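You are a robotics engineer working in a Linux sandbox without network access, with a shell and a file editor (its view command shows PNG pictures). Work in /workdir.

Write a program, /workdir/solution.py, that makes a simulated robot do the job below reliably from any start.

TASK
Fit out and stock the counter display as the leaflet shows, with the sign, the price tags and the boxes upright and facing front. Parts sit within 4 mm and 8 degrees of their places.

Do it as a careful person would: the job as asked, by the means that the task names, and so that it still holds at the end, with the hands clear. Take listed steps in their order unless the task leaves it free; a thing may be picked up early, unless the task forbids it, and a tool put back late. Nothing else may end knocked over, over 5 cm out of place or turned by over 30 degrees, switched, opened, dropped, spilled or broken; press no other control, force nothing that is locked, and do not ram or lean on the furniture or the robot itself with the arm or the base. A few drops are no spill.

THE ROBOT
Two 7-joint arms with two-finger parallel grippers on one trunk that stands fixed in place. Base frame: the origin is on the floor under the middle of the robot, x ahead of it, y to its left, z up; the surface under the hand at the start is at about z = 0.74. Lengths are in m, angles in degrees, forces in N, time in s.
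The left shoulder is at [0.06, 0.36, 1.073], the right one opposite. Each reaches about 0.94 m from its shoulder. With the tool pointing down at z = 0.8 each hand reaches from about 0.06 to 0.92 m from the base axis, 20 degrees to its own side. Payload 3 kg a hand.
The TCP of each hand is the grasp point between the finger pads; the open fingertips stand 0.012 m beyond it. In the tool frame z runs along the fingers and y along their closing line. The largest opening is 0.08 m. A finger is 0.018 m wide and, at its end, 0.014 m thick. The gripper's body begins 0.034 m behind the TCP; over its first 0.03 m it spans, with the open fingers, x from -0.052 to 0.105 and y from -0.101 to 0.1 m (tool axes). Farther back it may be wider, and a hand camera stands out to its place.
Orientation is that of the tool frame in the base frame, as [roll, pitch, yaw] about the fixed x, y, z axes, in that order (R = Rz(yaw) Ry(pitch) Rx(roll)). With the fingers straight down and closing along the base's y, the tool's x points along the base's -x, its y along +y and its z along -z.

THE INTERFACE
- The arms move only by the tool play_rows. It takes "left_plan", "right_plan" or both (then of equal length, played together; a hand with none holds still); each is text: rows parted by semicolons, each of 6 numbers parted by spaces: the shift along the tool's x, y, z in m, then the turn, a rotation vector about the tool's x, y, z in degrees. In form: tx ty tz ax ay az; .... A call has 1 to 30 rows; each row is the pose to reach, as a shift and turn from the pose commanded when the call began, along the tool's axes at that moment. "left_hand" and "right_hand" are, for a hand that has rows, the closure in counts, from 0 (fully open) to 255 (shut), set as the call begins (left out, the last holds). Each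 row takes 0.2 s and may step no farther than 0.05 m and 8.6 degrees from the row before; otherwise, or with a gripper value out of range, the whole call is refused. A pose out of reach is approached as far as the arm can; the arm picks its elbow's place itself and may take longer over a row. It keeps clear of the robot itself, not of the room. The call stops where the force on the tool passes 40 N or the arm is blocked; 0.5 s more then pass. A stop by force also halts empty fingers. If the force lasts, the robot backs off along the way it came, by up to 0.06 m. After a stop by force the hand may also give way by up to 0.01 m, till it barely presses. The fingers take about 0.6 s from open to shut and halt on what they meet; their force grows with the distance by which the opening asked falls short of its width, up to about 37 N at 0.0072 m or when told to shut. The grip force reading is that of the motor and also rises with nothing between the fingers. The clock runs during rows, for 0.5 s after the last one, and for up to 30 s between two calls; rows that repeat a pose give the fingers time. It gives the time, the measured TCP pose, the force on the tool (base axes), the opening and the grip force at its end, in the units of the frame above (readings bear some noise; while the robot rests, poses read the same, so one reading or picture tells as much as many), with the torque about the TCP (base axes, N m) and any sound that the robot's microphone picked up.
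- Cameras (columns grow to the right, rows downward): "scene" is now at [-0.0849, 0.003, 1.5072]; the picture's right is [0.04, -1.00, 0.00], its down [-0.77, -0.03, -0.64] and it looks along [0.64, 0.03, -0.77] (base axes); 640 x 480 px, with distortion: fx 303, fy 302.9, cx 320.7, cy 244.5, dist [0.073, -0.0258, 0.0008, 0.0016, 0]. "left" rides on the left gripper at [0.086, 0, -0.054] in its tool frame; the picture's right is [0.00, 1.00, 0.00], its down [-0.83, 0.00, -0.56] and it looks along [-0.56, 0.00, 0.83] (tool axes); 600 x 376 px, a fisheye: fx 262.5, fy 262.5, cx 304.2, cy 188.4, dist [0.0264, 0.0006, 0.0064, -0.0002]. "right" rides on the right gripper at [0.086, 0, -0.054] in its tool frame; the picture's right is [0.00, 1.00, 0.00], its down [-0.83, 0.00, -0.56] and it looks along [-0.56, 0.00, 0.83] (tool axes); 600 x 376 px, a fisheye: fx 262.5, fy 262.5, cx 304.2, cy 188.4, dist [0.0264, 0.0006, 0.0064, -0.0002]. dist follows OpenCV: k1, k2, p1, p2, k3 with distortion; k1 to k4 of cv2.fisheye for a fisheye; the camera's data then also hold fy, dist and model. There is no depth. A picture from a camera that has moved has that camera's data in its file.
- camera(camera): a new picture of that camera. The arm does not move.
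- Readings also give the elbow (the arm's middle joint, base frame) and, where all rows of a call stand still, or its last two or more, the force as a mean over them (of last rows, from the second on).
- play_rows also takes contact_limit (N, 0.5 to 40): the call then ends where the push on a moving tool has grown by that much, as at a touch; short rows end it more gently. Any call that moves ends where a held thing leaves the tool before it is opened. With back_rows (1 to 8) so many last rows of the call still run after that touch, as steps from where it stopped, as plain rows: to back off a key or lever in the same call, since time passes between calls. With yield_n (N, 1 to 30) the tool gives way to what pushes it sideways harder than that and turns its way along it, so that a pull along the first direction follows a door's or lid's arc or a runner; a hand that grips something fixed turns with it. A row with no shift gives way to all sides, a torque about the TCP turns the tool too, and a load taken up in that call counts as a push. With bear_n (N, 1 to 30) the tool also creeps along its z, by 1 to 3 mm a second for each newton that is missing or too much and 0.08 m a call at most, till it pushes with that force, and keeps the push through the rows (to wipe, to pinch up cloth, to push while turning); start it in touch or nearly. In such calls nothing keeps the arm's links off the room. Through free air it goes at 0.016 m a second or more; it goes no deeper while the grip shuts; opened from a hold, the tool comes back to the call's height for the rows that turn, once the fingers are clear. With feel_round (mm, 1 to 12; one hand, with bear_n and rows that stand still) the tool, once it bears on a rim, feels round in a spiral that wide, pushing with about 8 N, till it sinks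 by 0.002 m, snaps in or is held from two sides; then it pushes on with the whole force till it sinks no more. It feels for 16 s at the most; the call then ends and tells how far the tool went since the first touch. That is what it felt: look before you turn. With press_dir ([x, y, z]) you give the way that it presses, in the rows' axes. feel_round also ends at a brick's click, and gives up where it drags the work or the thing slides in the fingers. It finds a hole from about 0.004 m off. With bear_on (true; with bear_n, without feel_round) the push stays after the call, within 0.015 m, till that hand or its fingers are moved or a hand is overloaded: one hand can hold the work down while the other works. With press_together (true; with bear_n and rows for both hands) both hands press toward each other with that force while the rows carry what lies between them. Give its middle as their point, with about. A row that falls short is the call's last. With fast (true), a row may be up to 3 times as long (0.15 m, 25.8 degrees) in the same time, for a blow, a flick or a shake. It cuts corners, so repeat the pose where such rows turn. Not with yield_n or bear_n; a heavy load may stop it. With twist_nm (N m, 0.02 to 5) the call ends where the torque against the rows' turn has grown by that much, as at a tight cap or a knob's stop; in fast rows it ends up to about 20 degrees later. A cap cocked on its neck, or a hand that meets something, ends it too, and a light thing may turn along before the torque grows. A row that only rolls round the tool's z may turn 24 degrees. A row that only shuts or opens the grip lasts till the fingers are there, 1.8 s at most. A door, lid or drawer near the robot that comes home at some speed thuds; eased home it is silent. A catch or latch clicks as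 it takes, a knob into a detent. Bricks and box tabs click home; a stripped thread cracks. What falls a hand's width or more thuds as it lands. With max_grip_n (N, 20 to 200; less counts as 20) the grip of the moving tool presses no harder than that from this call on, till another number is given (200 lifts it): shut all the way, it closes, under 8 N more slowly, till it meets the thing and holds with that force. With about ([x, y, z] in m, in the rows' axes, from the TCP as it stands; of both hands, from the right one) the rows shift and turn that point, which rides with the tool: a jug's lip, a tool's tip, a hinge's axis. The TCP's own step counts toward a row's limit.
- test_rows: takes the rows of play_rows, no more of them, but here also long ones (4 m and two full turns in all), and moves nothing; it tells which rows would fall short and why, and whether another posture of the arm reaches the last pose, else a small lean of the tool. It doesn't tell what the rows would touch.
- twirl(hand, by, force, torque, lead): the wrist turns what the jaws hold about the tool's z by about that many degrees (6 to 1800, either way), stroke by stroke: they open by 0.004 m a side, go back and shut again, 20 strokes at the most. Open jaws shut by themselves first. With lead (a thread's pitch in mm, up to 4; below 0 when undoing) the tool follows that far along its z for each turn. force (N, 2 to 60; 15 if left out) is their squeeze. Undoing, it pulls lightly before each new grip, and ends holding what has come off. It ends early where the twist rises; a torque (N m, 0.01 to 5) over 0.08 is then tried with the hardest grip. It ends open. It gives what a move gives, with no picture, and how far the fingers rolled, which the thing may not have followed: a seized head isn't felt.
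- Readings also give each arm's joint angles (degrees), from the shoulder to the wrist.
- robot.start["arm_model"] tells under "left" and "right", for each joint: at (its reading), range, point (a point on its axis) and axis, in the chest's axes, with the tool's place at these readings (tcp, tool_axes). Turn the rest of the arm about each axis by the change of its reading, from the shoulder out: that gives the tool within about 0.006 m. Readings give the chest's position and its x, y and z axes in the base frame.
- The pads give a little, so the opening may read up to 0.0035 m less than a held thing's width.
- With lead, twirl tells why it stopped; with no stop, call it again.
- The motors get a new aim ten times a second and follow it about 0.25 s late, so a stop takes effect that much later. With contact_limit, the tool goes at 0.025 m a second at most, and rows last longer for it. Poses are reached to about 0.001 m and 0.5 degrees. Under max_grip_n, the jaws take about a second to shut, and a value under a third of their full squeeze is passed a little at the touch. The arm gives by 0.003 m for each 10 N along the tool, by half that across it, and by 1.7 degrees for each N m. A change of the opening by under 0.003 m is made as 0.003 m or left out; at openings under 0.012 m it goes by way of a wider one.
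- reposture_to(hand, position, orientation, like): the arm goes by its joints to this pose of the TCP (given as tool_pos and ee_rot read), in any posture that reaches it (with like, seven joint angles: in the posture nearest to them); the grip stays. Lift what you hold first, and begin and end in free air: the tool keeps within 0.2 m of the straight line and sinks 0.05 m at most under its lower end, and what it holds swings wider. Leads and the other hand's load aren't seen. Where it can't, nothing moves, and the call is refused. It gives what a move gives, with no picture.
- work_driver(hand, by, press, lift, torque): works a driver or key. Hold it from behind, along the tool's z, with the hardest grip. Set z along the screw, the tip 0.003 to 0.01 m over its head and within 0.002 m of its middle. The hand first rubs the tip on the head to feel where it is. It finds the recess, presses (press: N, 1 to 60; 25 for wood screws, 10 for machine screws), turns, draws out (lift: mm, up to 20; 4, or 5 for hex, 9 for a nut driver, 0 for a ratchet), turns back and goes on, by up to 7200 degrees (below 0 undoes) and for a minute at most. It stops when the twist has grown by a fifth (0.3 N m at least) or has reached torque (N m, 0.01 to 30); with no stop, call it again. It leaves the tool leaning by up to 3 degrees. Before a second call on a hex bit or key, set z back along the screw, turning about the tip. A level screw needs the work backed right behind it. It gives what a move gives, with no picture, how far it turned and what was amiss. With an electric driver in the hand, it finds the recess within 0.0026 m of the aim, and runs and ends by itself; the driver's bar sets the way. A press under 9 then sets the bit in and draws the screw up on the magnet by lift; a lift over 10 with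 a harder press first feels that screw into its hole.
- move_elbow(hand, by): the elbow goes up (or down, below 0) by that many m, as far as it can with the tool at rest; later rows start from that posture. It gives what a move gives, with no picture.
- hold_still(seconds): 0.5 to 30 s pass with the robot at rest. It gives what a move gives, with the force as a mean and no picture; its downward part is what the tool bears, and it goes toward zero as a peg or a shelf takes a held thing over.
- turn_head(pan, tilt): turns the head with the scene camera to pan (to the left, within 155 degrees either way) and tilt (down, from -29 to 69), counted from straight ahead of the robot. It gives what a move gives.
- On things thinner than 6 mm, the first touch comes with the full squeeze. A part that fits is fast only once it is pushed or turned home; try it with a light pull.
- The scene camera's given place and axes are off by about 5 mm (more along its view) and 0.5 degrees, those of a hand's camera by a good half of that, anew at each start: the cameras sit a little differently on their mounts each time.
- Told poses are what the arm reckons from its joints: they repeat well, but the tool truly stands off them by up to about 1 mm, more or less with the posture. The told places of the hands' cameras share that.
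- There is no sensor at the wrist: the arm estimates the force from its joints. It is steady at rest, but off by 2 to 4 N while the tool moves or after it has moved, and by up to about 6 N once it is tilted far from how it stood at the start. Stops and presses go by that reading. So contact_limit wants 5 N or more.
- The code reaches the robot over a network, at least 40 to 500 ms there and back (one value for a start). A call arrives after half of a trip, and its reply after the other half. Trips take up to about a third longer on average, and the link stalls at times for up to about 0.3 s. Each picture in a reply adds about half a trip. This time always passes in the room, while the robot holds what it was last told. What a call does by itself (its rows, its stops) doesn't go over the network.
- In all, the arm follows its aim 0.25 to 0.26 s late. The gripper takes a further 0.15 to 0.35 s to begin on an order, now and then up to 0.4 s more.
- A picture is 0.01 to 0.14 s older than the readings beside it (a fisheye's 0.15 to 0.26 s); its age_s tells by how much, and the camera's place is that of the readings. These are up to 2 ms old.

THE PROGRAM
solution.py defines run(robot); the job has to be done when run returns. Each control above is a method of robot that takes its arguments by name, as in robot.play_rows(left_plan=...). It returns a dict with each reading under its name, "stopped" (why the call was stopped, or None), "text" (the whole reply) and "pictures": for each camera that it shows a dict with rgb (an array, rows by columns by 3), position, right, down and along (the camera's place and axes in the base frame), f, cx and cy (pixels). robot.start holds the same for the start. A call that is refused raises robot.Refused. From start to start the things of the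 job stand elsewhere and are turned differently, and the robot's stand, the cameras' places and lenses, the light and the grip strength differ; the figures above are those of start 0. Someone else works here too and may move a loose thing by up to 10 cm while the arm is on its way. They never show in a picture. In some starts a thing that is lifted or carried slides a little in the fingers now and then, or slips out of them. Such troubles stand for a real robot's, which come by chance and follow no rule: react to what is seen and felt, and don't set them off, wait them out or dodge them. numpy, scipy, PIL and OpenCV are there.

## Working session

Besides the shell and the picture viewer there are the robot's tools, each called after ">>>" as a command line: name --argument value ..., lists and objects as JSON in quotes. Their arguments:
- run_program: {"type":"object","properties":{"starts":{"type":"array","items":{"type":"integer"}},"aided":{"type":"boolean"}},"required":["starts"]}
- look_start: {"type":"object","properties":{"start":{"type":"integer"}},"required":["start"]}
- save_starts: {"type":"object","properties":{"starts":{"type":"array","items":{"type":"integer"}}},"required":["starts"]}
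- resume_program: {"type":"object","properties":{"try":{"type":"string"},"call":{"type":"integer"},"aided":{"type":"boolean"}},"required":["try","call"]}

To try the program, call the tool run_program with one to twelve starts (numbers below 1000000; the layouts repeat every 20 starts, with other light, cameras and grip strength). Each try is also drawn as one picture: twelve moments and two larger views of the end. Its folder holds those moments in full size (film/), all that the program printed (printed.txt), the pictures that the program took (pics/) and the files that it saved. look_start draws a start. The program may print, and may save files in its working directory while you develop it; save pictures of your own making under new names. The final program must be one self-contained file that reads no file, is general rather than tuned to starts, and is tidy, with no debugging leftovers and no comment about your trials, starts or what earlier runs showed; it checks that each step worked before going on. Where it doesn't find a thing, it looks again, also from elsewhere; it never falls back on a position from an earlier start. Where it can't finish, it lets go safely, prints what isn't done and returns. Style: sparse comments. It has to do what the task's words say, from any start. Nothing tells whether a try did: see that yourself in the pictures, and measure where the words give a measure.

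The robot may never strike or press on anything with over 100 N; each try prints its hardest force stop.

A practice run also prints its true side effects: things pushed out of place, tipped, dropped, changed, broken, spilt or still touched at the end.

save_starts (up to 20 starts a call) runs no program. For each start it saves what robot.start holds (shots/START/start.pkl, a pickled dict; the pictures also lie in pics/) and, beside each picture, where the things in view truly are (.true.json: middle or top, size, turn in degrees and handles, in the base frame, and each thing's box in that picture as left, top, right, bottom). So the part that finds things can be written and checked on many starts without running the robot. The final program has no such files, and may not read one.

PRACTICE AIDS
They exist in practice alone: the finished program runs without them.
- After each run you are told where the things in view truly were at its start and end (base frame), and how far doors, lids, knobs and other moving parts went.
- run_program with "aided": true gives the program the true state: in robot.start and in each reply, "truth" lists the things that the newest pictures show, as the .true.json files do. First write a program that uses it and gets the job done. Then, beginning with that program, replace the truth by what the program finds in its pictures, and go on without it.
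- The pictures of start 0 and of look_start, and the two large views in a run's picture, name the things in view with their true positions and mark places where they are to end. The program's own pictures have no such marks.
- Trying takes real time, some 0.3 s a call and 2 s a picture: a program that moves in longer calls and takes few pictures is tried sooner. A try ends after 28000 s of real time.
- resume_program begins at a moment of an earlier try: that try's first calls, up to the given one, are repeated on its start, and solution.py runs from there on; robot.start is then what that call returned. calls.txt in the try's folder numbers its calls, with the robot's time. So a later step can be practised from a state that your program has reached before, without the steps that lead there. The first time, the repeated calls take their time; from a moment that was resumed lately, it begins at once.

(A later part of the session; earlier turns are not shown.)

View /workdir/tmp/a.png

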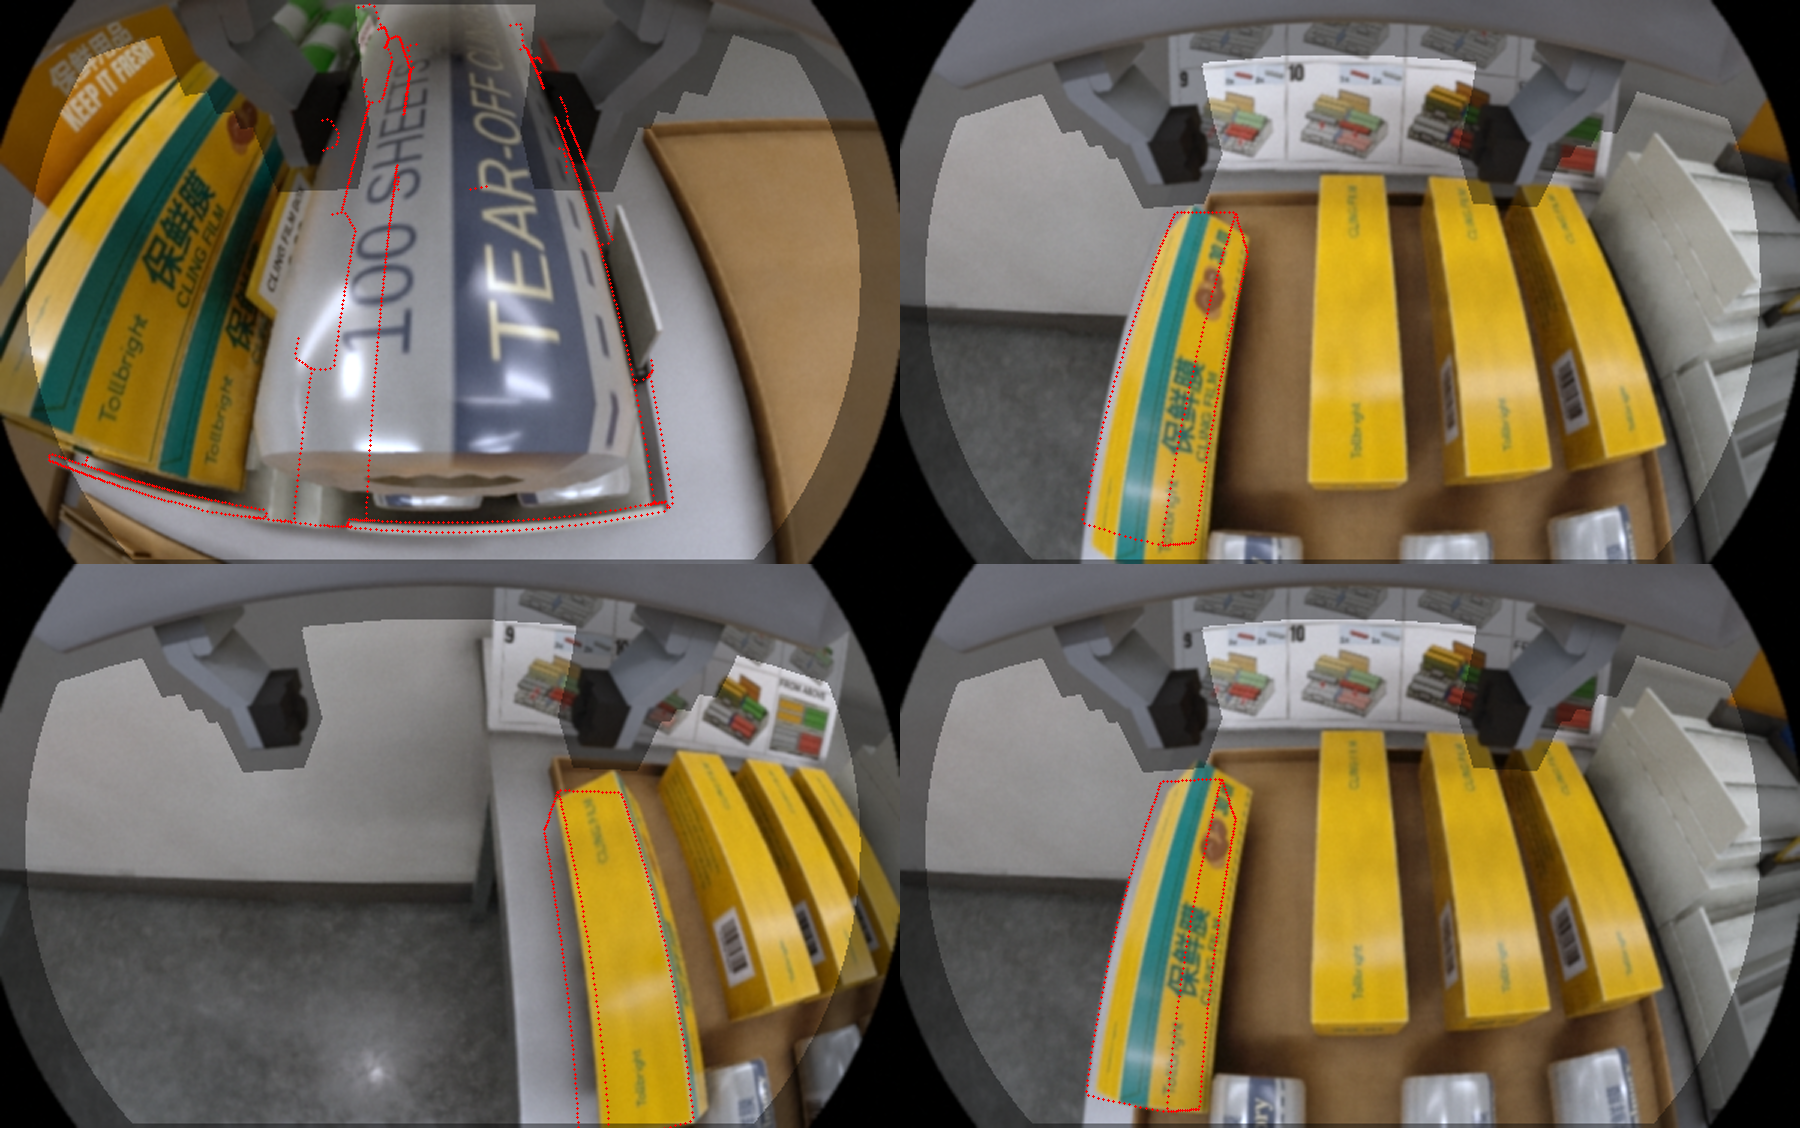

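```bash
cd /workdir; wc -l src/*; cat src/p1_model.py
```

```text
  225 src/p1_model.py
  520 src/p2_vision.py
  259 src/p3_plan.py
  153 src/p4_body.py
  223 src/p5_room.py
  373 src/p6_job.py
 1753 total
"""Fits out and stocks the counter display as its leaflet shows."""
from collections import namedtuple
from contextlib import suppress
from itertools import chain, cycle, product

import cv2
import numpy as np
from numpy.linalg import inv, norm
from scipy.ndimage import gaussian_filter1d, map_coordinates
from scipy.spatial.transform import Rotation

MM = 0.001
DEG = np.pi / 180
TABLE = 0.74
OPEN, SPAN = 0.08, 0.06
HANDS = ('left', 'right')
RANDOM = np.random.default_rng(0)


# ---------------------------------------------------------------- geometry

def frame(p=(0, 0, 0), R=np.eye(3)):
    T = np.eye(4)
    T[:3, :3], T[:3, 3] = R, p
    return T


def frames(p, R):
    T = np.tile(np.eye(4), (len(R), 1, 1))
    T[:, :3, :3], T[:, :3, 3] = R, p
    return T


def turns(axes, degrees):
    return Rotation.from_euler(axes, np.reshape(degrees, (-1, len(axes))), degrees=True).as_matrix()


def shift(x=0, y=0, z=0):
    return frame((x, y, z))


def turn(axis, degrees):
    i = 'xyz'.index(axis)
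    j, k = (i + 1) % 3, (i + 2) % 3
    T = np.eye(4)
    T[j, j] = T[k, k] = np.cos(degrees * DEG)
    T[k, j] = np.sin(degrees * DEG)
    T[j, k] = -T[k, j]
    return T


def nudge(d):
    return frame(d[:3], Rotation.from_rotvec(d[3:6]).as_matrix())


def offset(A, B):
    """Shift and rotation vector that lead from pose A to pose B, in A's axes."""
    T = inv(A) @ B
    return np.r_[T[:3, 3], Rotation.from_matrix(T[:3, :3]).as_rotvec()]


def differ(A, B, mm, degrees):
    d = offset(A, B)
    return norm(d[:3]) > mm * MM or norm(d[3:]) > degrees * DEG


def blend(A, B, t):
    return A @ nudge(offset(A, B) * t)


def apply(T, P):
    return np.asarray(P) @ T[:3, :3].T + T[:3, 3]


def unit(v):
    return v / (norm(v, axis=-1, keepdims=True) + 1e-12)


def heading(T):
    return np.arctan2(T[1, 0], T[0, 0]) / DEG


def level(T):
    return shift(*T[:3, 3]) @ turn('z', heading(T))


DOWN = turn('y', 180)

# A box, or if round a cylinder along its x axis.
Solid = namedtuple('Solid', 'pose half round', defaults=[False])


def block(x0, x1, y0, y1, z0, z1):
    lo, hi = np.array([x0, y0, z0]) * MM, np.array([x1, y1, z1]) * MM
    return Solid(frame((lo + hi) / 2), abs(hi - lo) / 2)


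def placed(T, solids):
    return [s._replace(pose=T @ s.pose) for s in solids]


# ---------------------------------------------------------------- the kit
# A thing's x runs along it, its z up, and its printed front faces -y.

Kind = namedtuple('Kind', 'name form colour half')


def kind(name, form, colour, *size):
    return Kind(name, form, colour, tuple(s * MM / 2 for s in size))


DIVIDER = kind('divider', 'plate', 'blue', 110, 4, 68)
SIGN = kind('sign', 'plate', 'orange', 200, 3, 150)
TAGS = {c: kind(c + ' tag', 'plate', c, 72, 3, 58) for c in ('yellow', 'green', 'white', 'red')}
BOX = kind('box', 'box', 'yellow', 200, 45, 45)
GREEN, RED, SILVER = (kind(c + ' roll', 'roll', c, 198.5, 46, 46) for c in ('green', 'red', 'silver'))
BEVEL = 3.5 * MM


class Thing:
    def __init__(self, kind, pose):
        self.kind, self.pose = kind, pose

    @property
    def solid(self):
        return Solid(self.pose, np.array(self.kind.half), self.kind.form == 'roll')

    @property
    def toppled(self):
        return self.kind.form == 'plate' and abs(self.pose[2, 1]) > np.sin(15 * DEG)


def flips(kind):
    """The turns about the vertical that leave a thing as good as it was."""
    return (0, 180) if kind.form == 'roll' or kind == DIVIDER else (0,)


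def tipped(kind, end, degrees):
    """The move that tips a thing up about the foot of its end 1 or -1."""
    foot = shift(end * kind.half[0], 0, -kind.half[2])
    return foot @ turn('y', end * degrees) @ inv(foot)


# The display's x runs to the right, its y to the back and its z up from the table; in mm.
LOWER, UPPER = (-73.1, 24.8), (74.8, 85.4)
LOWER_TAGS, UPPER_TAGS, SIGN_SLOT = (-145.7, 9.8), (2.2, 70), (147.3, 85)
BAY = 112.5

HOLDERS = [block(-6.2, 6.2, y - 60, y + 60, z, z + 15) for y, z in (LOWER, UPPER)]
HOLDERS += [block(x - 41, x + 41, y - 5.7, y + 5.7, z, z + 15)
            for x in (-BAY, BAY) for y, z in (LOWER_TAGS, UPPER_TAGS)]
HOLDERS += [block(-105, 105, SIGN_SLOT[0] - 5.6, SIGN_SLOT[0] + 5.6, 85, 114.6)]
BASE = [block(-222, 222, -153.5, 153.5, 0, 9.6)]
TIERS = [block(-222, 222, -140, -4, 10, LOWER[1]), block(-222, 222, -4, 153, 10, 70),
         block(-222, 222, 8.1, 153, 70, UPPER[1])]
WALLS = [block(s * 218.5, s * 222, y - 64, y + 64, z, z + 30) for s in (-1, 1) for y, z in (LOWER, UPPER)]
DISPLAY = HOLDERS + BASE + TIERS + WALLS

LEAFLET = Solid(turn('x', -27.5) @ shift(z=0.15), np.array([0.21, 0.005, 0.15]))

Place = namedtuple('Place', 'name kind pose')


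def seat_pose(kind, x, y, foot):
    return shift(x * MM, y * MM, (foot - 0.8) * MM + kind.half[2])


def leaflet_steps():
    """The places of all parts on the display, in the leaflet's order."""
    steps = []

    def add(name, kind, x, y, foot, yaw=0):
        steps.append(Place(name, kind, seat_pose(kind, x, y, foot) @ turn('z', yaw)))

    def pair(name, kind, x, tier, spread):
        add(name + ', back', kind, x, tier[0] + spread, tier[1])
        add(name + ', front', kind, x, tier[0] - spread, tier[1])

    def top_roll(kind, x, tier):
        add(kind.name + ', top', kind, x, tier[0], tier[1] + 34)

    add('upper divider', DIVIDER, 0, *UPPER, yaw=90)
    add('lower divider', DIVIDER, 0, *LOWER, yaw=90)
    add('sign', SIGN, 0, *SIGN_SLOT)
    for colour, x, row in (('yellow', -BAY, UPPER_TAGS), ('green', BAY, UPPER_TAGS),
                           ('white', -BAY, LOWER_TAGS), ('red', BAY, LOWER_TAGS)):
        add(colour + ' tag', TAGS[colour], x, *row)
    pair('box', BOX, -BAY, UPPER, 30.75)
    pair('top box', BOX, -BAY, (UPPER[0], UPPER[1] + 45), 30.75)
    pair(GREEN.name, GREEN, BAY, UPPER, 31)
    top_roll(GREEN, BAY, UPPER)
    pair(RED.name, RED, BAY, LOWER, 31)
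    pair(SILVER.name, SILVER, -BAY, LOWER, 31)
    top_roll(RED, BAY, LOWER)
    top_roll(SILVER, -BAY, LOWER)
    return steps


# ---------------------------------------------------------------- the hand

CAMERA = frame((0.086, 0, -0.054), np.array([[0, 1, 0], [-0.8264, 0, -0.563], [-0.563, 0, 0.8264]]).T)
PALM = [block(-20, 20, -101, 101, -66, -34), block(-31, 31, -103, 103, -110, -66)]
WRIST = [block(20, 113, -16, 16, -110, -45), block(-53, -20, -16, 16, -85, -45),
         block(-26, 26, -103, 103, -155, -110), block(-26, 26, -46, 46, -260, -110),
         block(-38, 38, -37, 37, -260, -110), block(-46, 46, -26, 26, -260, -110)]


def other(hand):
    return HANDS[1 - HANDS.index(hand)]


def fingers(opening):
    y = opening / MM / 2
    return [block(-w, w, s * y, s * (y + thick), z0, z1) for s in (-1, 1)
            for w, thick, z0, z1 in ((9, 14.5, -7, 12), (9, 17.5, -12, -7), (10, 21, -18, -12), (11, 26, -34, -18))]


def pads(opening):
    y = opening / MM / 2
    return [block(-8.4, 8.6, s * (y - 0.2), s * (y + 8.9), -4.8, 11) for s in (-1, 1)]


def hand_solids(opening):
    return fingers(opening) + PALM + WRIST
```

```bash
cd /workdir; cat src/p2_vision.py
```

```text
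# ---------------------------------------------------------------- pictures

def ramp(x, zero, one):
    return np.clip((x - zero) / (one - zero), 0, 1)


def white_point(rgb):
    """The colour of the bright grey surfaces in a picture."""
    px = rgb[::3, ::3].reshape(-1, 3).astype(float)
    px = px[(px.max(1) > 60) & (px.max(1) < 245)]
    tint = np.ones(3)
    for limit in (0.35, 0.2, 0.12):
        q = px / tint
        grey = px[1 - q.min(1) / q.max(1) < limit]
        if len(grey) < 50:
            return np.full(3, 170.0)
        grey = grey[grey.sum(1) >= np.median(grey.sum(1))]
        tint = np.median(grey / grey.mean(1, keepdims=True), 0)
    return tint * np.percentile(grey.mean(1), 70)


# Hue from and to in degrees, and the saturations at which the colour begins and is sure.
HUES = {'red': (-15, 20, 0.25, 0.42), 'orange': (27, 41.5, 0.72, 0.85), 'yellow': (41, 60, 0.3, 0.45),
        'green': (72, 165, 0.22, 0.38), 'blue': (200, 245, 0.25, 0.42), 'wood': (22, 40, 0.18, 0.32)}


class View:
    """A picture with its camera."""

    def __init__(self, picture, mount=np.eye(4), white=None, hand=None, opening=None):
        self.hand, self.opening = hand, opening
        u, _, v = np.linalg.svd(np.array([picture['right'], picture['down'], picture['along']], float).T)
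        self.told = frame(picture['position'], u @ v)
        self.pose, self.tool = self.told @ mount, self.told @ inv(CAMERA)
        self.focal = np.array([picture['f'], picture.get('fy', picture['f'])])
        self.centre = np.array([picture['cx'], picture['cy']])
        self.dist = np.array(picture['dist'], float)
        self.fisheye = picture['model'] == 'fisheye'
        self.white = white_point(picture['rgb']) if white is None else white
        self.rgb = cv2.GaussianBlur((picture['rgb'] / self.white).astype(np.float32), (0, 0), 0.6)
        self.hsv = cv2.cvtColor(self.rgb, cv2.COLOR_RGB2HSV)
        self.colours = {}
        self.usable = np.zeros(self.rgb.shape[:2], np.uint8)
        self.usable[3:-3, 3:-3] = 1
        if self.fisheye:
            rows, cols = np.indices(self.usable.shape)
            self.usable[np.hypot(cols - self.centre[0], rows - self.centre[1]) > 1.06 * self.focal[0]] = 0
        self.in_frame = self.usable.copy()
        if hand:
            self.cover(placed(self.tool, fingers(opening) + PALM))

    @property
    def eye(self):
        return self.pose[:3, 3]

    def project(self, P):
        q = (P - self.eye) @ self.pose[:3, :3]
        k = self.dist
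        if self.fisheye:
            r = np.hypot(q[..., 0], q[..., 1]) + 1e-12
            t = np.arctan2(r, q[..., 2])
            xy = q[..., :2] * (t * np.polyval([*k[::-1], 1], np.minimum(t * t, 2.5)) / r)[..., None]
        else:
            x, y = np.moveaxis(q[..., :2] / np.maximum(q[..., 2:], 1e-3), -1, 0)
            r2 = np.minimum(x * x + y * y, 2.5)
            grow = np.polyval([k[4], k[1], k[0], 1], r2)
            xy = np.stack([x * grow + 2 * k[2] * x * y + k[3] * (r2 + 2 * x * x),
                           y * grow + 2 * k[3] * x * y + k[2] * (r2 + 2 * y * y)], -1)
        return xy * self.focal + self.centre

    def cover(self, solids, margin=2.5 * MM):
        """Marks the pixels that these solids fill as unusable."""
        corners = np.array(list(product((-1, 0, 1), repeat=3)))
        for s in solids:
            size = s.half + margin
            pieces = int(size.max() / 0.008) + 1
            along = np.eye(3)[size.argmax()] * size / pieces
            for k in range(1 - pieces, pieces, 2):
                uv = self.project(apply(s.pose, corners * (size - along * (pieces - 1)) + k * along))
                cv2.fillConvexPoly(self.usable, cv2.convexHull(uv.clip(-2000, 2000).round().astype(np.int32)), 0)

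    def sample(self, image, uv):
        return map_coordinates(image, [uv[..., 1], uv[..., 0]], order=1)

    def shows(self, P, solids=(), mask=None):
        mask = np.float32(self.usable if mask is None else mask)
        return (self.sample(mask, self.project(P)) > 0.99) & ~hidden(P, self.eye, solids)

    def colour(self, name):
        """How surely each pixel has this colour, from 0 to 1."""
        if name not in self.colours:
            self.colours[name] = self.classify(name)
        return self.colours[name]

    def classify(self, name):
        hue, sat, value = np.moveaxis(self.hsv, -1, 0)
        if name == 'dark':
            return ramp(value / (cv2.morphologyEx(value, cv2.MORPH_CLOSE, np.ones((21, 21))) + 0.02), 0.75, 0.5)
        if name == 'print':
            return ramp(cv2.blur(abs(value - cv2.blur(value, (3, 3))), (5, 5)), 0.006, 0.016)
        if name == 'text':
            return np.minimum(4 * cv2.blur(self.colour('dark') * ramp(sat, 0.35, 0.2), (9, 9)), 1)
        if name in ('white', 'silver'):
            return np.maximum(ramp(sat, 0.27, 0.15) * ramp(value, 0.25, 0.4), self.colour('blue'))
        first, last, faint, strong = HUES[name]
        hue = (hue + 60) % 360 - 60
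        found = ramp(hue, first - 2, first + 2) * ramp(hue, last + 2, last - 2) * ramp(sat, faint, strong)
        if name == 'wood':
            found = found * ramp(sat, 0.88, 0.78)
        return found * ramp(value, 0.08, 0.16)


def hidden(P, eye, solids):
    """Which of the points lie behind one of the solids."""
    out = np.zeros(len(P), bool)
    for s in solids:
        back = inv(s.pose)
        p, half = apply(back, P), s.half - 0.4 * MM
        d = apply(back, eye) - p + 1e-12
        a, b = (-half - p) / d, (half - p) / d
        enter, leave = np.minimum(a, b).max(1).clip(0, 1), np.maximum(a, b).min(1).clip(0, 1)
        hit = enter < leave
        if s.round:
            t = np.clip(-(p * d)[:, 1:].sum(1) / (d * d)[:, 1:].sum(1), enter, leave)
            hit &= norm((p + t[:, None] * d)[:, 1:], axis=1) < half[1]
        out |= hit
    return out


# ---------------------------------------------------------------- fitting models to edges

def outline(solid, eye, creases=()):
    """Points on a solid's outline and on its creases along these axes, with their tangents and outward normals."""
    e, half, axes = apply(inv(solid.pose), eye), solid.half, np.eye(3)
    step = max(norm(np.maximum(abs(e) - half, 0)) / 70, 0.7 * MM)
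    parts = []

    def line(middle, axis, normal):
        n = max(int(2 * half[axis] / step), 2)
        along = np.linspace(-1, 1, n) * max(half[axis] - 0.6 * step, 0.2 * half[axis])
        parts.append([middle + np.outer(along, axes[axis]), np.tile(axes[axis], (n, 1)), np.tile(normal, (n, 1))])

    def radial(angle):
        return np.stack([0 * angle, np.cos(angle), np.sin(angle)], -1)

    if solid.round:
        facing, span = np.arctan2(e[2], e[1]), np.arccos(min(half[1] / norm(e[1:]), 1))
        out = radial(np.arange(-np.pi, np.pi, step / half[1]))
        for s in (-1, 1):
            line(half[1] * radial(facing + s * span), 0, radial(facing + s * span))
            rim = s * (half[0] - BEVEL) * axes[0] + (half[1] - BEVEL) * out
            outward, endward = ((e - rim) * out).sum(1), s * (e - rim)[:, 0]
            normal = unit(abs(endward)[:, None] * out + abs(outward)[:, None] * s * axes[0])
            parts.append([x[outward * endward < 0] for x in (rim + BEVEL * normal, np.cross(axes[0], out), normal)])
    else:
        for a, sb, sc in product(range(3), (-1, 1), (-1, 1)):
            b, c = (a + 1) % 3, (a + 2) % 3
            faces = int(sb * e[b] > half[b]) + int(sc * e[c] > half[c])
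            normal = sb * axes[b] + sc * axes[c]
            if faces == 1 or (faces == 2 and a in creases):
                line(normal * half, a, normal)
    if not parts:
        return np.zeros((3, 0, 3))
    P, tangent, normal = (np.concatenate(x) for x in zip(*parts))
    return apply(solid.pose, P), tangent @ solid.pose[:3, :3].T, normal @ solid.pose[:3, :3].T


# Model points; the pixels they move outward per metre; the pixels to the edge found; its weight.
Edges = namedtuple('Edges', 'P slope miss weight')


def find_edges(view, solids, blockers, reach, style, creases=(), mask=None):
    """Seeks the solids' outline within reach pixels. The style is 'dark', 'light' or the solids' colour."""
    P, tangent, normal = (np.concatenate(x) for x in zip(*[outline(s, view.eye, creases) for s in solids]))
    # A white plate's top may merge with what lies behind it, but never with the duller faces under it.
    lit = (style == 'white') & (normal[:, 2] > 0.5) & (P[:, 2] < view.eye[2] - 0.05)
    normal[lit, 2] = 0
    uv = view.project(P)
    jac = np.stack([(view.project(P + 1e-5 * a) - uv) / 1e-5 for a in np.eye(3)], -1)
    along = np.einsum('nij,nj->ni', jac, tangent)
    across = unit(along)[:, ::-1] * [1, -1]
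    slope = np.einsum('ni,nij->nj', across, jac)
    side = np.where((slope * normal).sum(1, keepdims=True) < 0, -1, 1)
    keep = view.shows(P, blockers, mask) & (norm(along, axis=1) > 0.3 * norm(slope, axis=1))
    P, uv, lit, across, slope = P[keep], uv[keep], lit[keep], (across * side)[keep], (slope * side)[keep]
    if not len(P):
        return Edges(P, slope, np.zeros(0), np.zeros(0))

    s = np.arange(-reach - 1.5, reach + 1.51, 0.25)
    probes = uv[:, None] + s[:, None] * across[:, None]
    r, g, b = (gaussian_filter1d(view.sample(view.rgb[..., c], probes), 2, order=1) * 4 for c in range(3))
    light, trust = (r + g + b) / 3, np.ones(r.shape)
    if style in ('dark', 'light'):
        strength = light if style == 'dark' else abs(light)
    else:
        strength = np.sqrt((r - g) ** 2 + ((r + g) / 2 - b) ** 2 + (0.6 * light) ** 2)
        trust = ramp(gaussian_filter1d(view.sample(view.colour(style), probes), 5, order=1) * 4, 0.08, 0.02)
        trust[lit] *= light[lit] < 0
    left, mid, right = strength[:, 4:-6], strength[:, 5:-5], strength[:, 6:-4]
    peaks = np.where((mid >= left) & (mid > right), mid * trust[:, 5:-5], 0)
    best = np.arange(len(P)), (peaks * np.exp(-0.5 * (s[5:-5] / reach) ** 2)).argmax(1)
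    bend = np.minimum(left[best] - 2 * mid[best] + right[best], -1e-9)
    miss = s[5:-5][best[1]] + 0.25 * np.clip(0.5 * (left[best] - right[best]) / bend, -1, 1)
    return Edges(P, slope, miss, ramp(peaks[best], 0.015, 0.06))


def leverage(edges, T):
    """How the edge points move in the picture with a small shift and turn of frame T."""
    return np.c_[edges.slope @ T[:3, :3], np.cross(edges.P - T[:3, 3], edges.slope) @ T[:3, :3]]


def robust_step(J, miss, weight, sigma, drift, scale):
    """A Gauss-Newton step that heeds the prior, from which the values have drifted so far."""
    step = np.zeros(len(sigma))
    for width in (3 * scale, 1.5 * scale, scale, scale):
        w = weight / (1 + ((miss - J @ step) / width) ** 2) ** 2 / 1.5 ** 2
        H = J.T @ (J * w[:, None]) + np.diag(sigma ** -2.0)
        step = np.linalg.solve(H, J.T @ (w * miss) - drift / sigma ** 2)
    return step


def spread(x, y, z, roll, pitch, yaw):
    return np.maximum([x * MM, y * MM, z * MM, roll * DEG, pitch * DEG, yaw * DEG], 1e-6)


# The pose; the share of the visible outline that met an edge; how many points did; that share at the ends.
Fit = namedtuple('Fit', 'pose support count ends')


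def fit_pose(edges_at, start, sigma, reaches):
    pose, sigma, fringe = start, np.r_[sigma, 0.4], 0.0
    for reach in reaches:
        edges = edges_at(pose, reach)
        J = np.c_[leverage(edges, pose), np.ones(len(edges.P))]
        drift = np.r_[offset(start, pose), 0]
        step = robust_step(J, edges.miss, edges.weight, sigma, drift, reach / 2.5)
        pose, fringe = pose @ nudge(step), step[6]
    met = (abs(edges.miss - J @ step) < 1.0) & (edges.weight > 0.3)
    ends = abs(unit(edges.slope) @ pose[:3, 0]) > 0.4
    return Fit(pose, met.sum() / max(len(met), 1), met.sum(), (met[ends].sum() + 1) / (ends.sum() + 1))


def join(edge_sets):
    return Edges(*(np.concatenate(x) for x in zip(*edge_sets)))


def fit_thing(views, thing, blockers, sigma, reaches=(5, 4, 3, 2, 2)):
    creases = {BOX: (0, 1, 2), TAGS['white']: (0,)}.get(thing.kind, ())

    def edges_at(pose, reach):
        solid = thing.solid._replace(pose=pose)
        return join([find_edges(v, [solid], blockers, reach, thing.kind.colour, creases) for v in views])
    return fit_pose(edges_at, thing.pose, sigma, reaches)


def refit(views, thing, blockers, sigma, starts):
    """The best of the fits from the thing's pose and from the other starts, which are given in its frame."""
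    fits = [fit_thing(views, Thing(thing.kind, thing.pose @ T), blockers, sigma) for T in (np.eye(4), *starts)]
    return max(fits, key=lambda fit: fit.support + 0.01 * (fit is fits[0]))


def display_edges(view, pose, blockers, reach):
    blockers = placed(pose, DISPLAY) + blockers
    return join([find_edges(view, placed(pose, HOLDERS + BASE), blockers, reach, 'dark'),
                 find_edges(view, placed(pose, TIERS + WALLS), blockers, reach, 'light')])


def fit_display(view, pose, blockers, focus):
    """The display's pose in this picture, judged mostly by its edges near the point focus."""
    def edges_at(T, reach):
        edges = display_edges(view, T, blockers, reach)
        return edges._replace(weight=edges.weight * (1 + 5 * ramp(norm(edges.P - focus, axis=1), 0.09, 0.04)))
    return fit_pose(edges_at, pose, spread(1.5, 1.5, 0.4, 0, 0, 0.2), (5, 3, 2, 1.5))


def pad_edges(view, tool, reach):
    return find_edges(view, placed(tool, pads(view.opening)), [], reach, 'dark', mask=view.in_frame)


def rough_mount(views):
    """About how far a hand camera is shifted on its mount, judged by the finger pads alone."""
    def match(view, d):
        view.pose = view.told @ frame(d)
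        edges = pad_edges(view, view.tool, 4)
        return np.mean(edges.weight * ramp(abs(edges.miss), 4, 0))
    return max(RANDOM.normal(size=(200, 3)) * [3, 3, 4] * MM, key=lambda d: sum(match(view, d) for view in views))


def calibrate(views, pose, blockers):
    """Fits the display's pose and the hand cameras' mounts to the display's and the finger pads' edges."""
    sigma = np.r_[spread(30, 30, 0.2, 0, 0, 5), np.tile(spread(2.5, 2.5, 4, 0.3, 0.3, 0.3), 2),
                  np.full(3 * len(views), 0.5 * MM), 0.4]
    x = np.zeros(len(sigma))
    x[6:9], x[12:15] = (rough_mount([view for view in views if view.hand == hand]) for hand in HANDS)
    for reach in (10, 7, 5, 3, 2, 1.5, 1.5):
        rows, found = [], []
        for n, view in enumerate(views):
            m, own = 6 + 6 * HANDS.index(view.hand), 18 + 3 * n
            view.pose = frame(x[own:own + 3]) @ view.told @ nudge(x[m:m + 6])
            seen = display_edges(view, pose @ nudge(x), blockers, reach)
            tips = pad_edges(view, frame(x[own:own + 3]) @ view.tool, min(1.5 * reach, 5))
            edges, k = join([seen, tips]), len(seen.P)
            J = np.zeros((len(edges.P), len(x)))
            J[:, m:m + 6], J[:, -1] = -leverage(edges, view.pose), 1
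            J[:k, :6], J[:k, own:own + 3] = leverage(seen, pose @ nudge(x)), -seen.slope
            rows.append(J)
            found.append(edges)
        J, edges = np.concatenate(rows), join(found)
        step = robust_step(J, edges.miss, edges.weight, sigma, x, reach / 2.5)
        x[:-1] += step[:-1]
    met = (abs(edges.miss - J @ step) < 1.0) & (edges.weight > 0.3)
    mounts = {hand: nudge(x[6 + 6 * i:]) for i, hand in enumerate(HANDS)}
    return Fit(pose @ nudge(x), met.mean(), met.sum(), 1), mounts


# ---------------------------------------------------------------- prints and held things

def detail(image, blur):
    return cv2.GaussianBlur(image, (0, 0), blur) - cv2.GaussianBlur(image, (0, 0), 2.5 * blur)


def faces_backward(view, thing, blockers):
    """Whether the picture shows that the thing's printed front is on its +y side."""
    a, b, c = np.array(thing.kind.half) / MM
    eye, along = apply(inv(thing.pose), view.eye), np.linspace(-0.7, 0.7, 40) * a
    heights = (0.55, 0.85) if thing.kind == BOX else (-0.2, 0.65)
    face = apply(thing.pose, grid(along, [np.sign(eye[1]) * b], np.linspace(*heights, 20) * c))
    if abs(eye[1]) - b * MM < (0.25 if thing.kind == BOX else 0.15) * norm(eye) or view.shows(face, blockers).mean() < 0.9:
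        return False

    def colours(P):
        return [view.sample(view.rgb[..., k], view.project(P)).reshape(40, -1) + 0.03 for k in range(3)]

    red, green, blue = colours(face)
    if thing.kind == BOX:
        top = colours(apply(thing.pose, grid(along, np.linspace(-0.8, 0.8, 9) * b, [c])))
        printed = ramp(np.median(green / red) / np.median(top[1] / top[0]), 1.02, 1.15)
    else:
        printed = ramp(abs(detail(np.log(red + green + (3 if thing.kind == SIGN else 1) * blue), 0.8)).mean(), 0.013, 0.022)
    return printed == (eye[1] > 0)


def fit_held_plate(view, kind, grip, sigma):
    """Fits a plate that is seen edge-on between the fingers; its sides tell only its sideways place."""
    hand, side = placed(view.tool, fingers(view.opening) + PALM), view.tool[:3, 1]

    def edges_at(T, reach):
        edges = find_edges(view, [Thing(kind, T @ inv(grip)).solid], hand, reach, kind.colour, mask=view.in_frame)
        across = abs(unit(edges.slope) @ side) > 0.7
        slope = np.where(across[:, None], np.outer(edges.slope @ side, side), edges.slope)
        return edges._replace(slope=slope, weight=edges.weight * np.where(across, 0.3, 1))
    return inv(fit_pose(edges_at, view.tool, sigma, (14, 9, 5, 3, 2)).pose @ inv(grip)) @ view.tool


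def slide(before, after, kind, grip):
    """How a held box or roll has moved in the tool's frame between two pictures, and how well its print matched."""
    a, b, c = np.array(kind.half) / MM
    ends = grid((-a, a), *[np.arange(-0.8 * b, 0.8 * b, 1.2)] * 2)
    top = grid(np.arange(3 - a, a - 3, 1.2), np.arange(-0.65 * b, 0.65 * b, 1.2), [c])
    if kind.form == 'roll':
        top[:, 2] = np.sqrt(top[:, 2] ** 2 - top[:, 1] ** 2)
    held = Thing(kind, inv(grip) @ turn('x', np.arctan2(grip[1, 2], -grip[2, 2]) / DEG))
    P = apply(held.pose, np.r_[ends[norm(ends[:, 1:], axis=1) < 0.8 * b * MM], top])
    P = P[before.shows(apply(before.tool, P), placed(before.tool, [held.solid])) & (P[:, 0] > -0.015)]

    def print_at(view, blur, Q):
        red, green, blue = np.moveaxis(view.rgb.clip(0.03, 1.1), -1, 0)
        layers = np.log(red + green + blue), 3 * (red - green) / (red + green + blue)
        uv = view.project(apply(view.tool, Q))
        return np.concatenate([view.sample(np.tanh(4 * detail(layer, blur)), uv) for layer in layers], -1)

    best = np.array([0, 4, 0])
    for blur, count, size in ((6, 2500, 1), (4, 1000, 0.6), (3, 400, 0.25), (1.5, 300, 0.1), (1.5, 200, 0.03)):
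        interest = abs(print_at(before, blur, P)).reshape(2, -1).sum(0) + 0.05
        Q = P[RANDOM.choice(len(P), 400, p=interest / interest.sum())]
        X = np.r_[[best, 0 * best], best + RANDOM.normal(size=(count, 3)) * size * [5, 7, 5]]
        moves = np.array([nudge([x * MM, 0, z * MM, 0, pitch * DEG, 0]) for x, z, pitch in X])
        match = unit(print_at(after, blur, Q @ moves[:, :3, :3].transpose(0, 2, 1) + moves[:, None, :3, 3]))
        match = match @ unit(print_at(before, blur, Q))
        k = (match - 0.01 * norm(X, axis=1)).argmax()
        best = X[k]
    return moves[k], match[k]


# ---------------------------------------------------------------- searching by colour

def sweep(view, probes, centre, extent, cell, yaws):
    """Scores level poses about centre by probes of (image, points that should be lit in it); best first."""
    n = int(extent / cell)
    pad = int(max(norm(points[:, :2], axis=1).max() for _, points in probes) / cell) + 1
    ticks = np.arange(-n - pad, n + pad + 1) * cell
    x, y = np.meshgrid(centre[0] + ticks, centre[1] + ticks, indexing='ij')
    score, pixels = np.ones((len(yaws), 2 * n + 1, 2 * n + 1), np.float32), {}
    for image, points in probes:
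        image, layers = np.float32(np.where(view.usable, image, 0.3)), {}
        for z in set(points[:, 2]):
            if z not in pixels:
                pixels[z] = view.project(np.dstack([x, y, np.full(x.shape, centre[2] + z)])).astype(np.float32)
            layers[z] = cv2.remap(image, pixels[z], None, cv2.INTER_LINEAR, borderValue=0.3)
        for plane, yaw in zip(score, yaws):
            cells = np.round(apply(turn('z', yaw), points)[:, :2] / cell).astype(int) + pad
            total = np.zeros_like(plane)
            for (i, j), z in zip(cells, points[:, 2]):
                total += layers[z][i:i + 2 * n + 1, j:j + 2 * n + 1]
            plane *= total / len(points)
    score = np.array([cv2.GaussianBlur(plane, (0, 0), 0.7) for plane in score])
    best, which, found = score.max(0), score.argmax(0), []
    x, y = x[pad:-pad, pad:-pad], y[pad:-pad, pad:-pad]
    length = norm(probes[0][1][:, :2], axis=1).max()
    while len(found) < 8 and best.max() > 0.15:
        p = np.unravel_index(best.argmax(), best.shape)
        pose = shift(x[p], y[p], centre[2]) @ turn('z', yaws[which[p]])
        found.append((best[p], pose))
        local = abs(np.dstack([x - x[p], y - y[p]]) @ pose[:2, :2])
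        best[(local[..., 0] < 1.7 * length) & (local[..., 1] < 0.035)] = 0
    return found


def grid(xs, ys, zs):
    return np.array(list(product(xs, ys, zs)), float) * MM


def both(values):
    return [s * v for v in values for s in (-1, 1)]


def spot_display(view, near=None):
    """Likely poses of the display, from its dark holders on light tiers."""
    dark = view.colour('dark')
    bars = [apply(s.pose, np.outer(np.linspace(-0.8, 0.8, 7), s.half * (s.half == s.half.max())) + s.half * [0, 0, 0.6])
            for s in HOLDERS]
    floors = [grid(both([25, 70, 120, 170, 205]), [y - 45, y - 25, y + 25, y + 45], [z]) for y, z in (LOWER, UPPER)]
    probes = [(dark, np.concatenate(bars).round(4)), (view.colour('white') * (1 - dark), np.concatenate(floors))]
    if near is None:
        return sweep(view, probes, (0.65, 0, TABLE), 0.45, 4 * MM, np.arange(0, 360, 3))
    return sweep(view, probes, near[:3, 3], 0.05, 2 * MM, heading(near) + np.arange(-6, 6.1, 1))


def colour_probes(view, kind, gap):
    """What a thing of this kind should look like, gap mm inside and outside its outline."""
    a, b, c = np.array(kind.half) / MM
    own, along = view.colour(kind.colour), np.linspace(gap - a, a - gap, 9)
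    if kind.form == 'plate':
        face = grid(along, [0], [c - 1.5 * gap, c / 2, 0])
        around = np.r_[grid(both([a + gap]), [0], [0, c / 2, c - gap]), grid(along[1::2], [0], [c + 3 * gap])]
        if kind in (SIGN, DIVIDER):
            return [(own, face), (1 - own, around)]
        wood = np.maximum(view.colour('wood'), view.colour('orange'))
        rim = np.r_[grid(along, [0], [c]), grid(both([a - 1.5]), [0], [0, c / 2])]
        board = grid(along[::2], both([16]), [-c])
        return [(cv2.dilate(own, np.ones((2, 2))), rim), (1 - wood, face), (wood, around[:6]), (np.maximum(wood, 0.4), np.r_[around[6:], board])]
    if kind.form == 'box':
        around = np.r_[grid(along[::2], both([b + 12]), [c]), grid(both([a + 2 * gap]), [-12, 0, 12], [c])]
        return [(own, grid(along, [gap - b, 0, b - gap], [c])), (1 - 0.7 * own, around)]
    inside = grid(both([15, 45, 75, a - gap] if kind == SILVER else [60, 75, a - gap]), [gap + 2 - b, 0, b - gap - 2], [8])
    around = np.r_[grid(along[::2], both([b + gap + 3]), [0]), grid(both([a + 2 * gap]), [-10, 0, 10], [18])]
    if kind == SILVER:
        return [(own, inside), (0.6 + 0.4 * view.colour('print'), inside), (np.maximum(view.colour('wood'), 0.7 - 0.7 * own), around)]
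    return [(own, inside), (1 - own, around)]


def footing(kind):
    """Height of a thing's middle in the rack or on a tray."""
    return TABLE + kind.half[2] + (10 * MM if kind.form == 'plate' else 3.8 * MM)


def spot(view, kind, centre, extent, cell):
    """Likely poses of things of this kind that stand at the height of centre, best first."""
    return sweep(view, colour_probes(view, kind, 1.5 * cell / MM), centre, extent, cell, np.arange(0, 180, 3))


def spot_fallen(views, kind, origin, ceiling):
    """Likely poses, at any tilt, of a plate that fell from origin and whose lowest point lies under ceiling."""
    a, _, c = np.array(kind.half) / MM
    row, column = np.linspace(-0.8, 0.8, 5) * a, np.linspace(-0.6, 0.6, 3) * c
    parts = (np.r_[grid(row, [0], both([c - 2])), grid(both([a - 2]), [0], column)], grid(row, [0], [-0.75 * c]),
             grid(row / 3, [0], [0.15 * c]), grid(row, [0], both([c + 6])), grid(both([a + 6]), [0], column))

    def poses(X):
        R = turns('yxz', X[:, 3:])
        return level(origin) @ frames(X[:, :3] * MM + np.outer(abs(R[:, 2]) @ kind.half + TABLE - origin[2, 3], [0, 0, 1]), R)

    def score(view, T):
        own = np.where(view.usable, cv2.dilate(view.colour(kind.colour), np.ones((2, 2))), 0.3)
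        uv = [view.project(P @ T[:, :3, :3].transpose(0, 2, 1) + T[:, None, :3, 3]) for P in parts]
        rim, foot, middle, over, beside = (view.sample(own, p).mean(1) for p in uv)
        text = view.sample(view.colour('text'), uv[2]).mean(1)
        front = (((view.eye - T[:, :3, 3]) * T[:, :3, 1]).sum(1) < 0) & (kind in TAGS.values())
        return (np.prod(0.1 + np.array([rim, foot, np.where(front, text, middle * (1 - text))]), 0)
                * np.sqrt((1.1 - over) * (1.1 - beside)))

    low, high = np.array([[-400, -400, 0, -25, -130, -70], [400, 400, (ceiling - TABLE) / MM, 25, 130, 70]])
    X = RANDOM.uniform(low, high, (60000, 6))
    X[:, [0, 1, 3, 5]] = RANDOM.normal(size=(len(X), 4)) * [35, 50, 5, 15]
    for size in (1, 0.7, 0.5, 0.3, 0.2):
        X = X[np.argsort(-np.prod([score(view, poses(X)) for view in views], 0))]
        distinct = np.unique(np.round(X[:, [0, 1, 4]] / 25), axis=0, return_index=True)[1]
        best = X[np.sort(distinct)[:int(100 * size)]]
        X = np.repeat(best, 80, 0)
        X = np.r_[best, (X + RANDOM.normal(size=X.shape) * size * [6, 6, 5, 4, 10, 5]).clip(low, high)]
    return poses(best[:8])


def holder(thing):
    """The slotted holder round a standing plate's foot."""
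    a, _, c = np.array(thing.kind.half) / MM
    return placed(thing.pose, [block(-a - 5, a + 5, -5.7, 5.7, -c - 1, (30 if thing.kind == SIGN else 15) - c)])


def spot_leaflet(view):
    """The leaflet on its stand: a leaning printed sheet, brighter than what lies behind it."""
    busy = view.colour('print')
    paper = ramp(cv2.dilate(view.hsv[..., 2], np.ones((3, 3))), 0.75, 0.95) * view.colour('white')
    sheet = grid(np.linspace(-190, 190, 9), [0], np.linspace(-120, 120, 7))
    rim, around = (np.r_[grid(np.linspace(-200, 200, 9), [0], [149 + k]), grid(both([210 + k]), [0], [0, 60, 120])]
                   for k in (-10, 22))
    probes = [(image, apply(LEAFLET.pose, P).round(3)) for image, P in ((busy, sheet), (paper, rim), (1 - busy, around))]
    return sweep(view, probes, (0.85, 0, TABLE), 0.8, 6 * MM, np.arange(-135, -44, 3))
```

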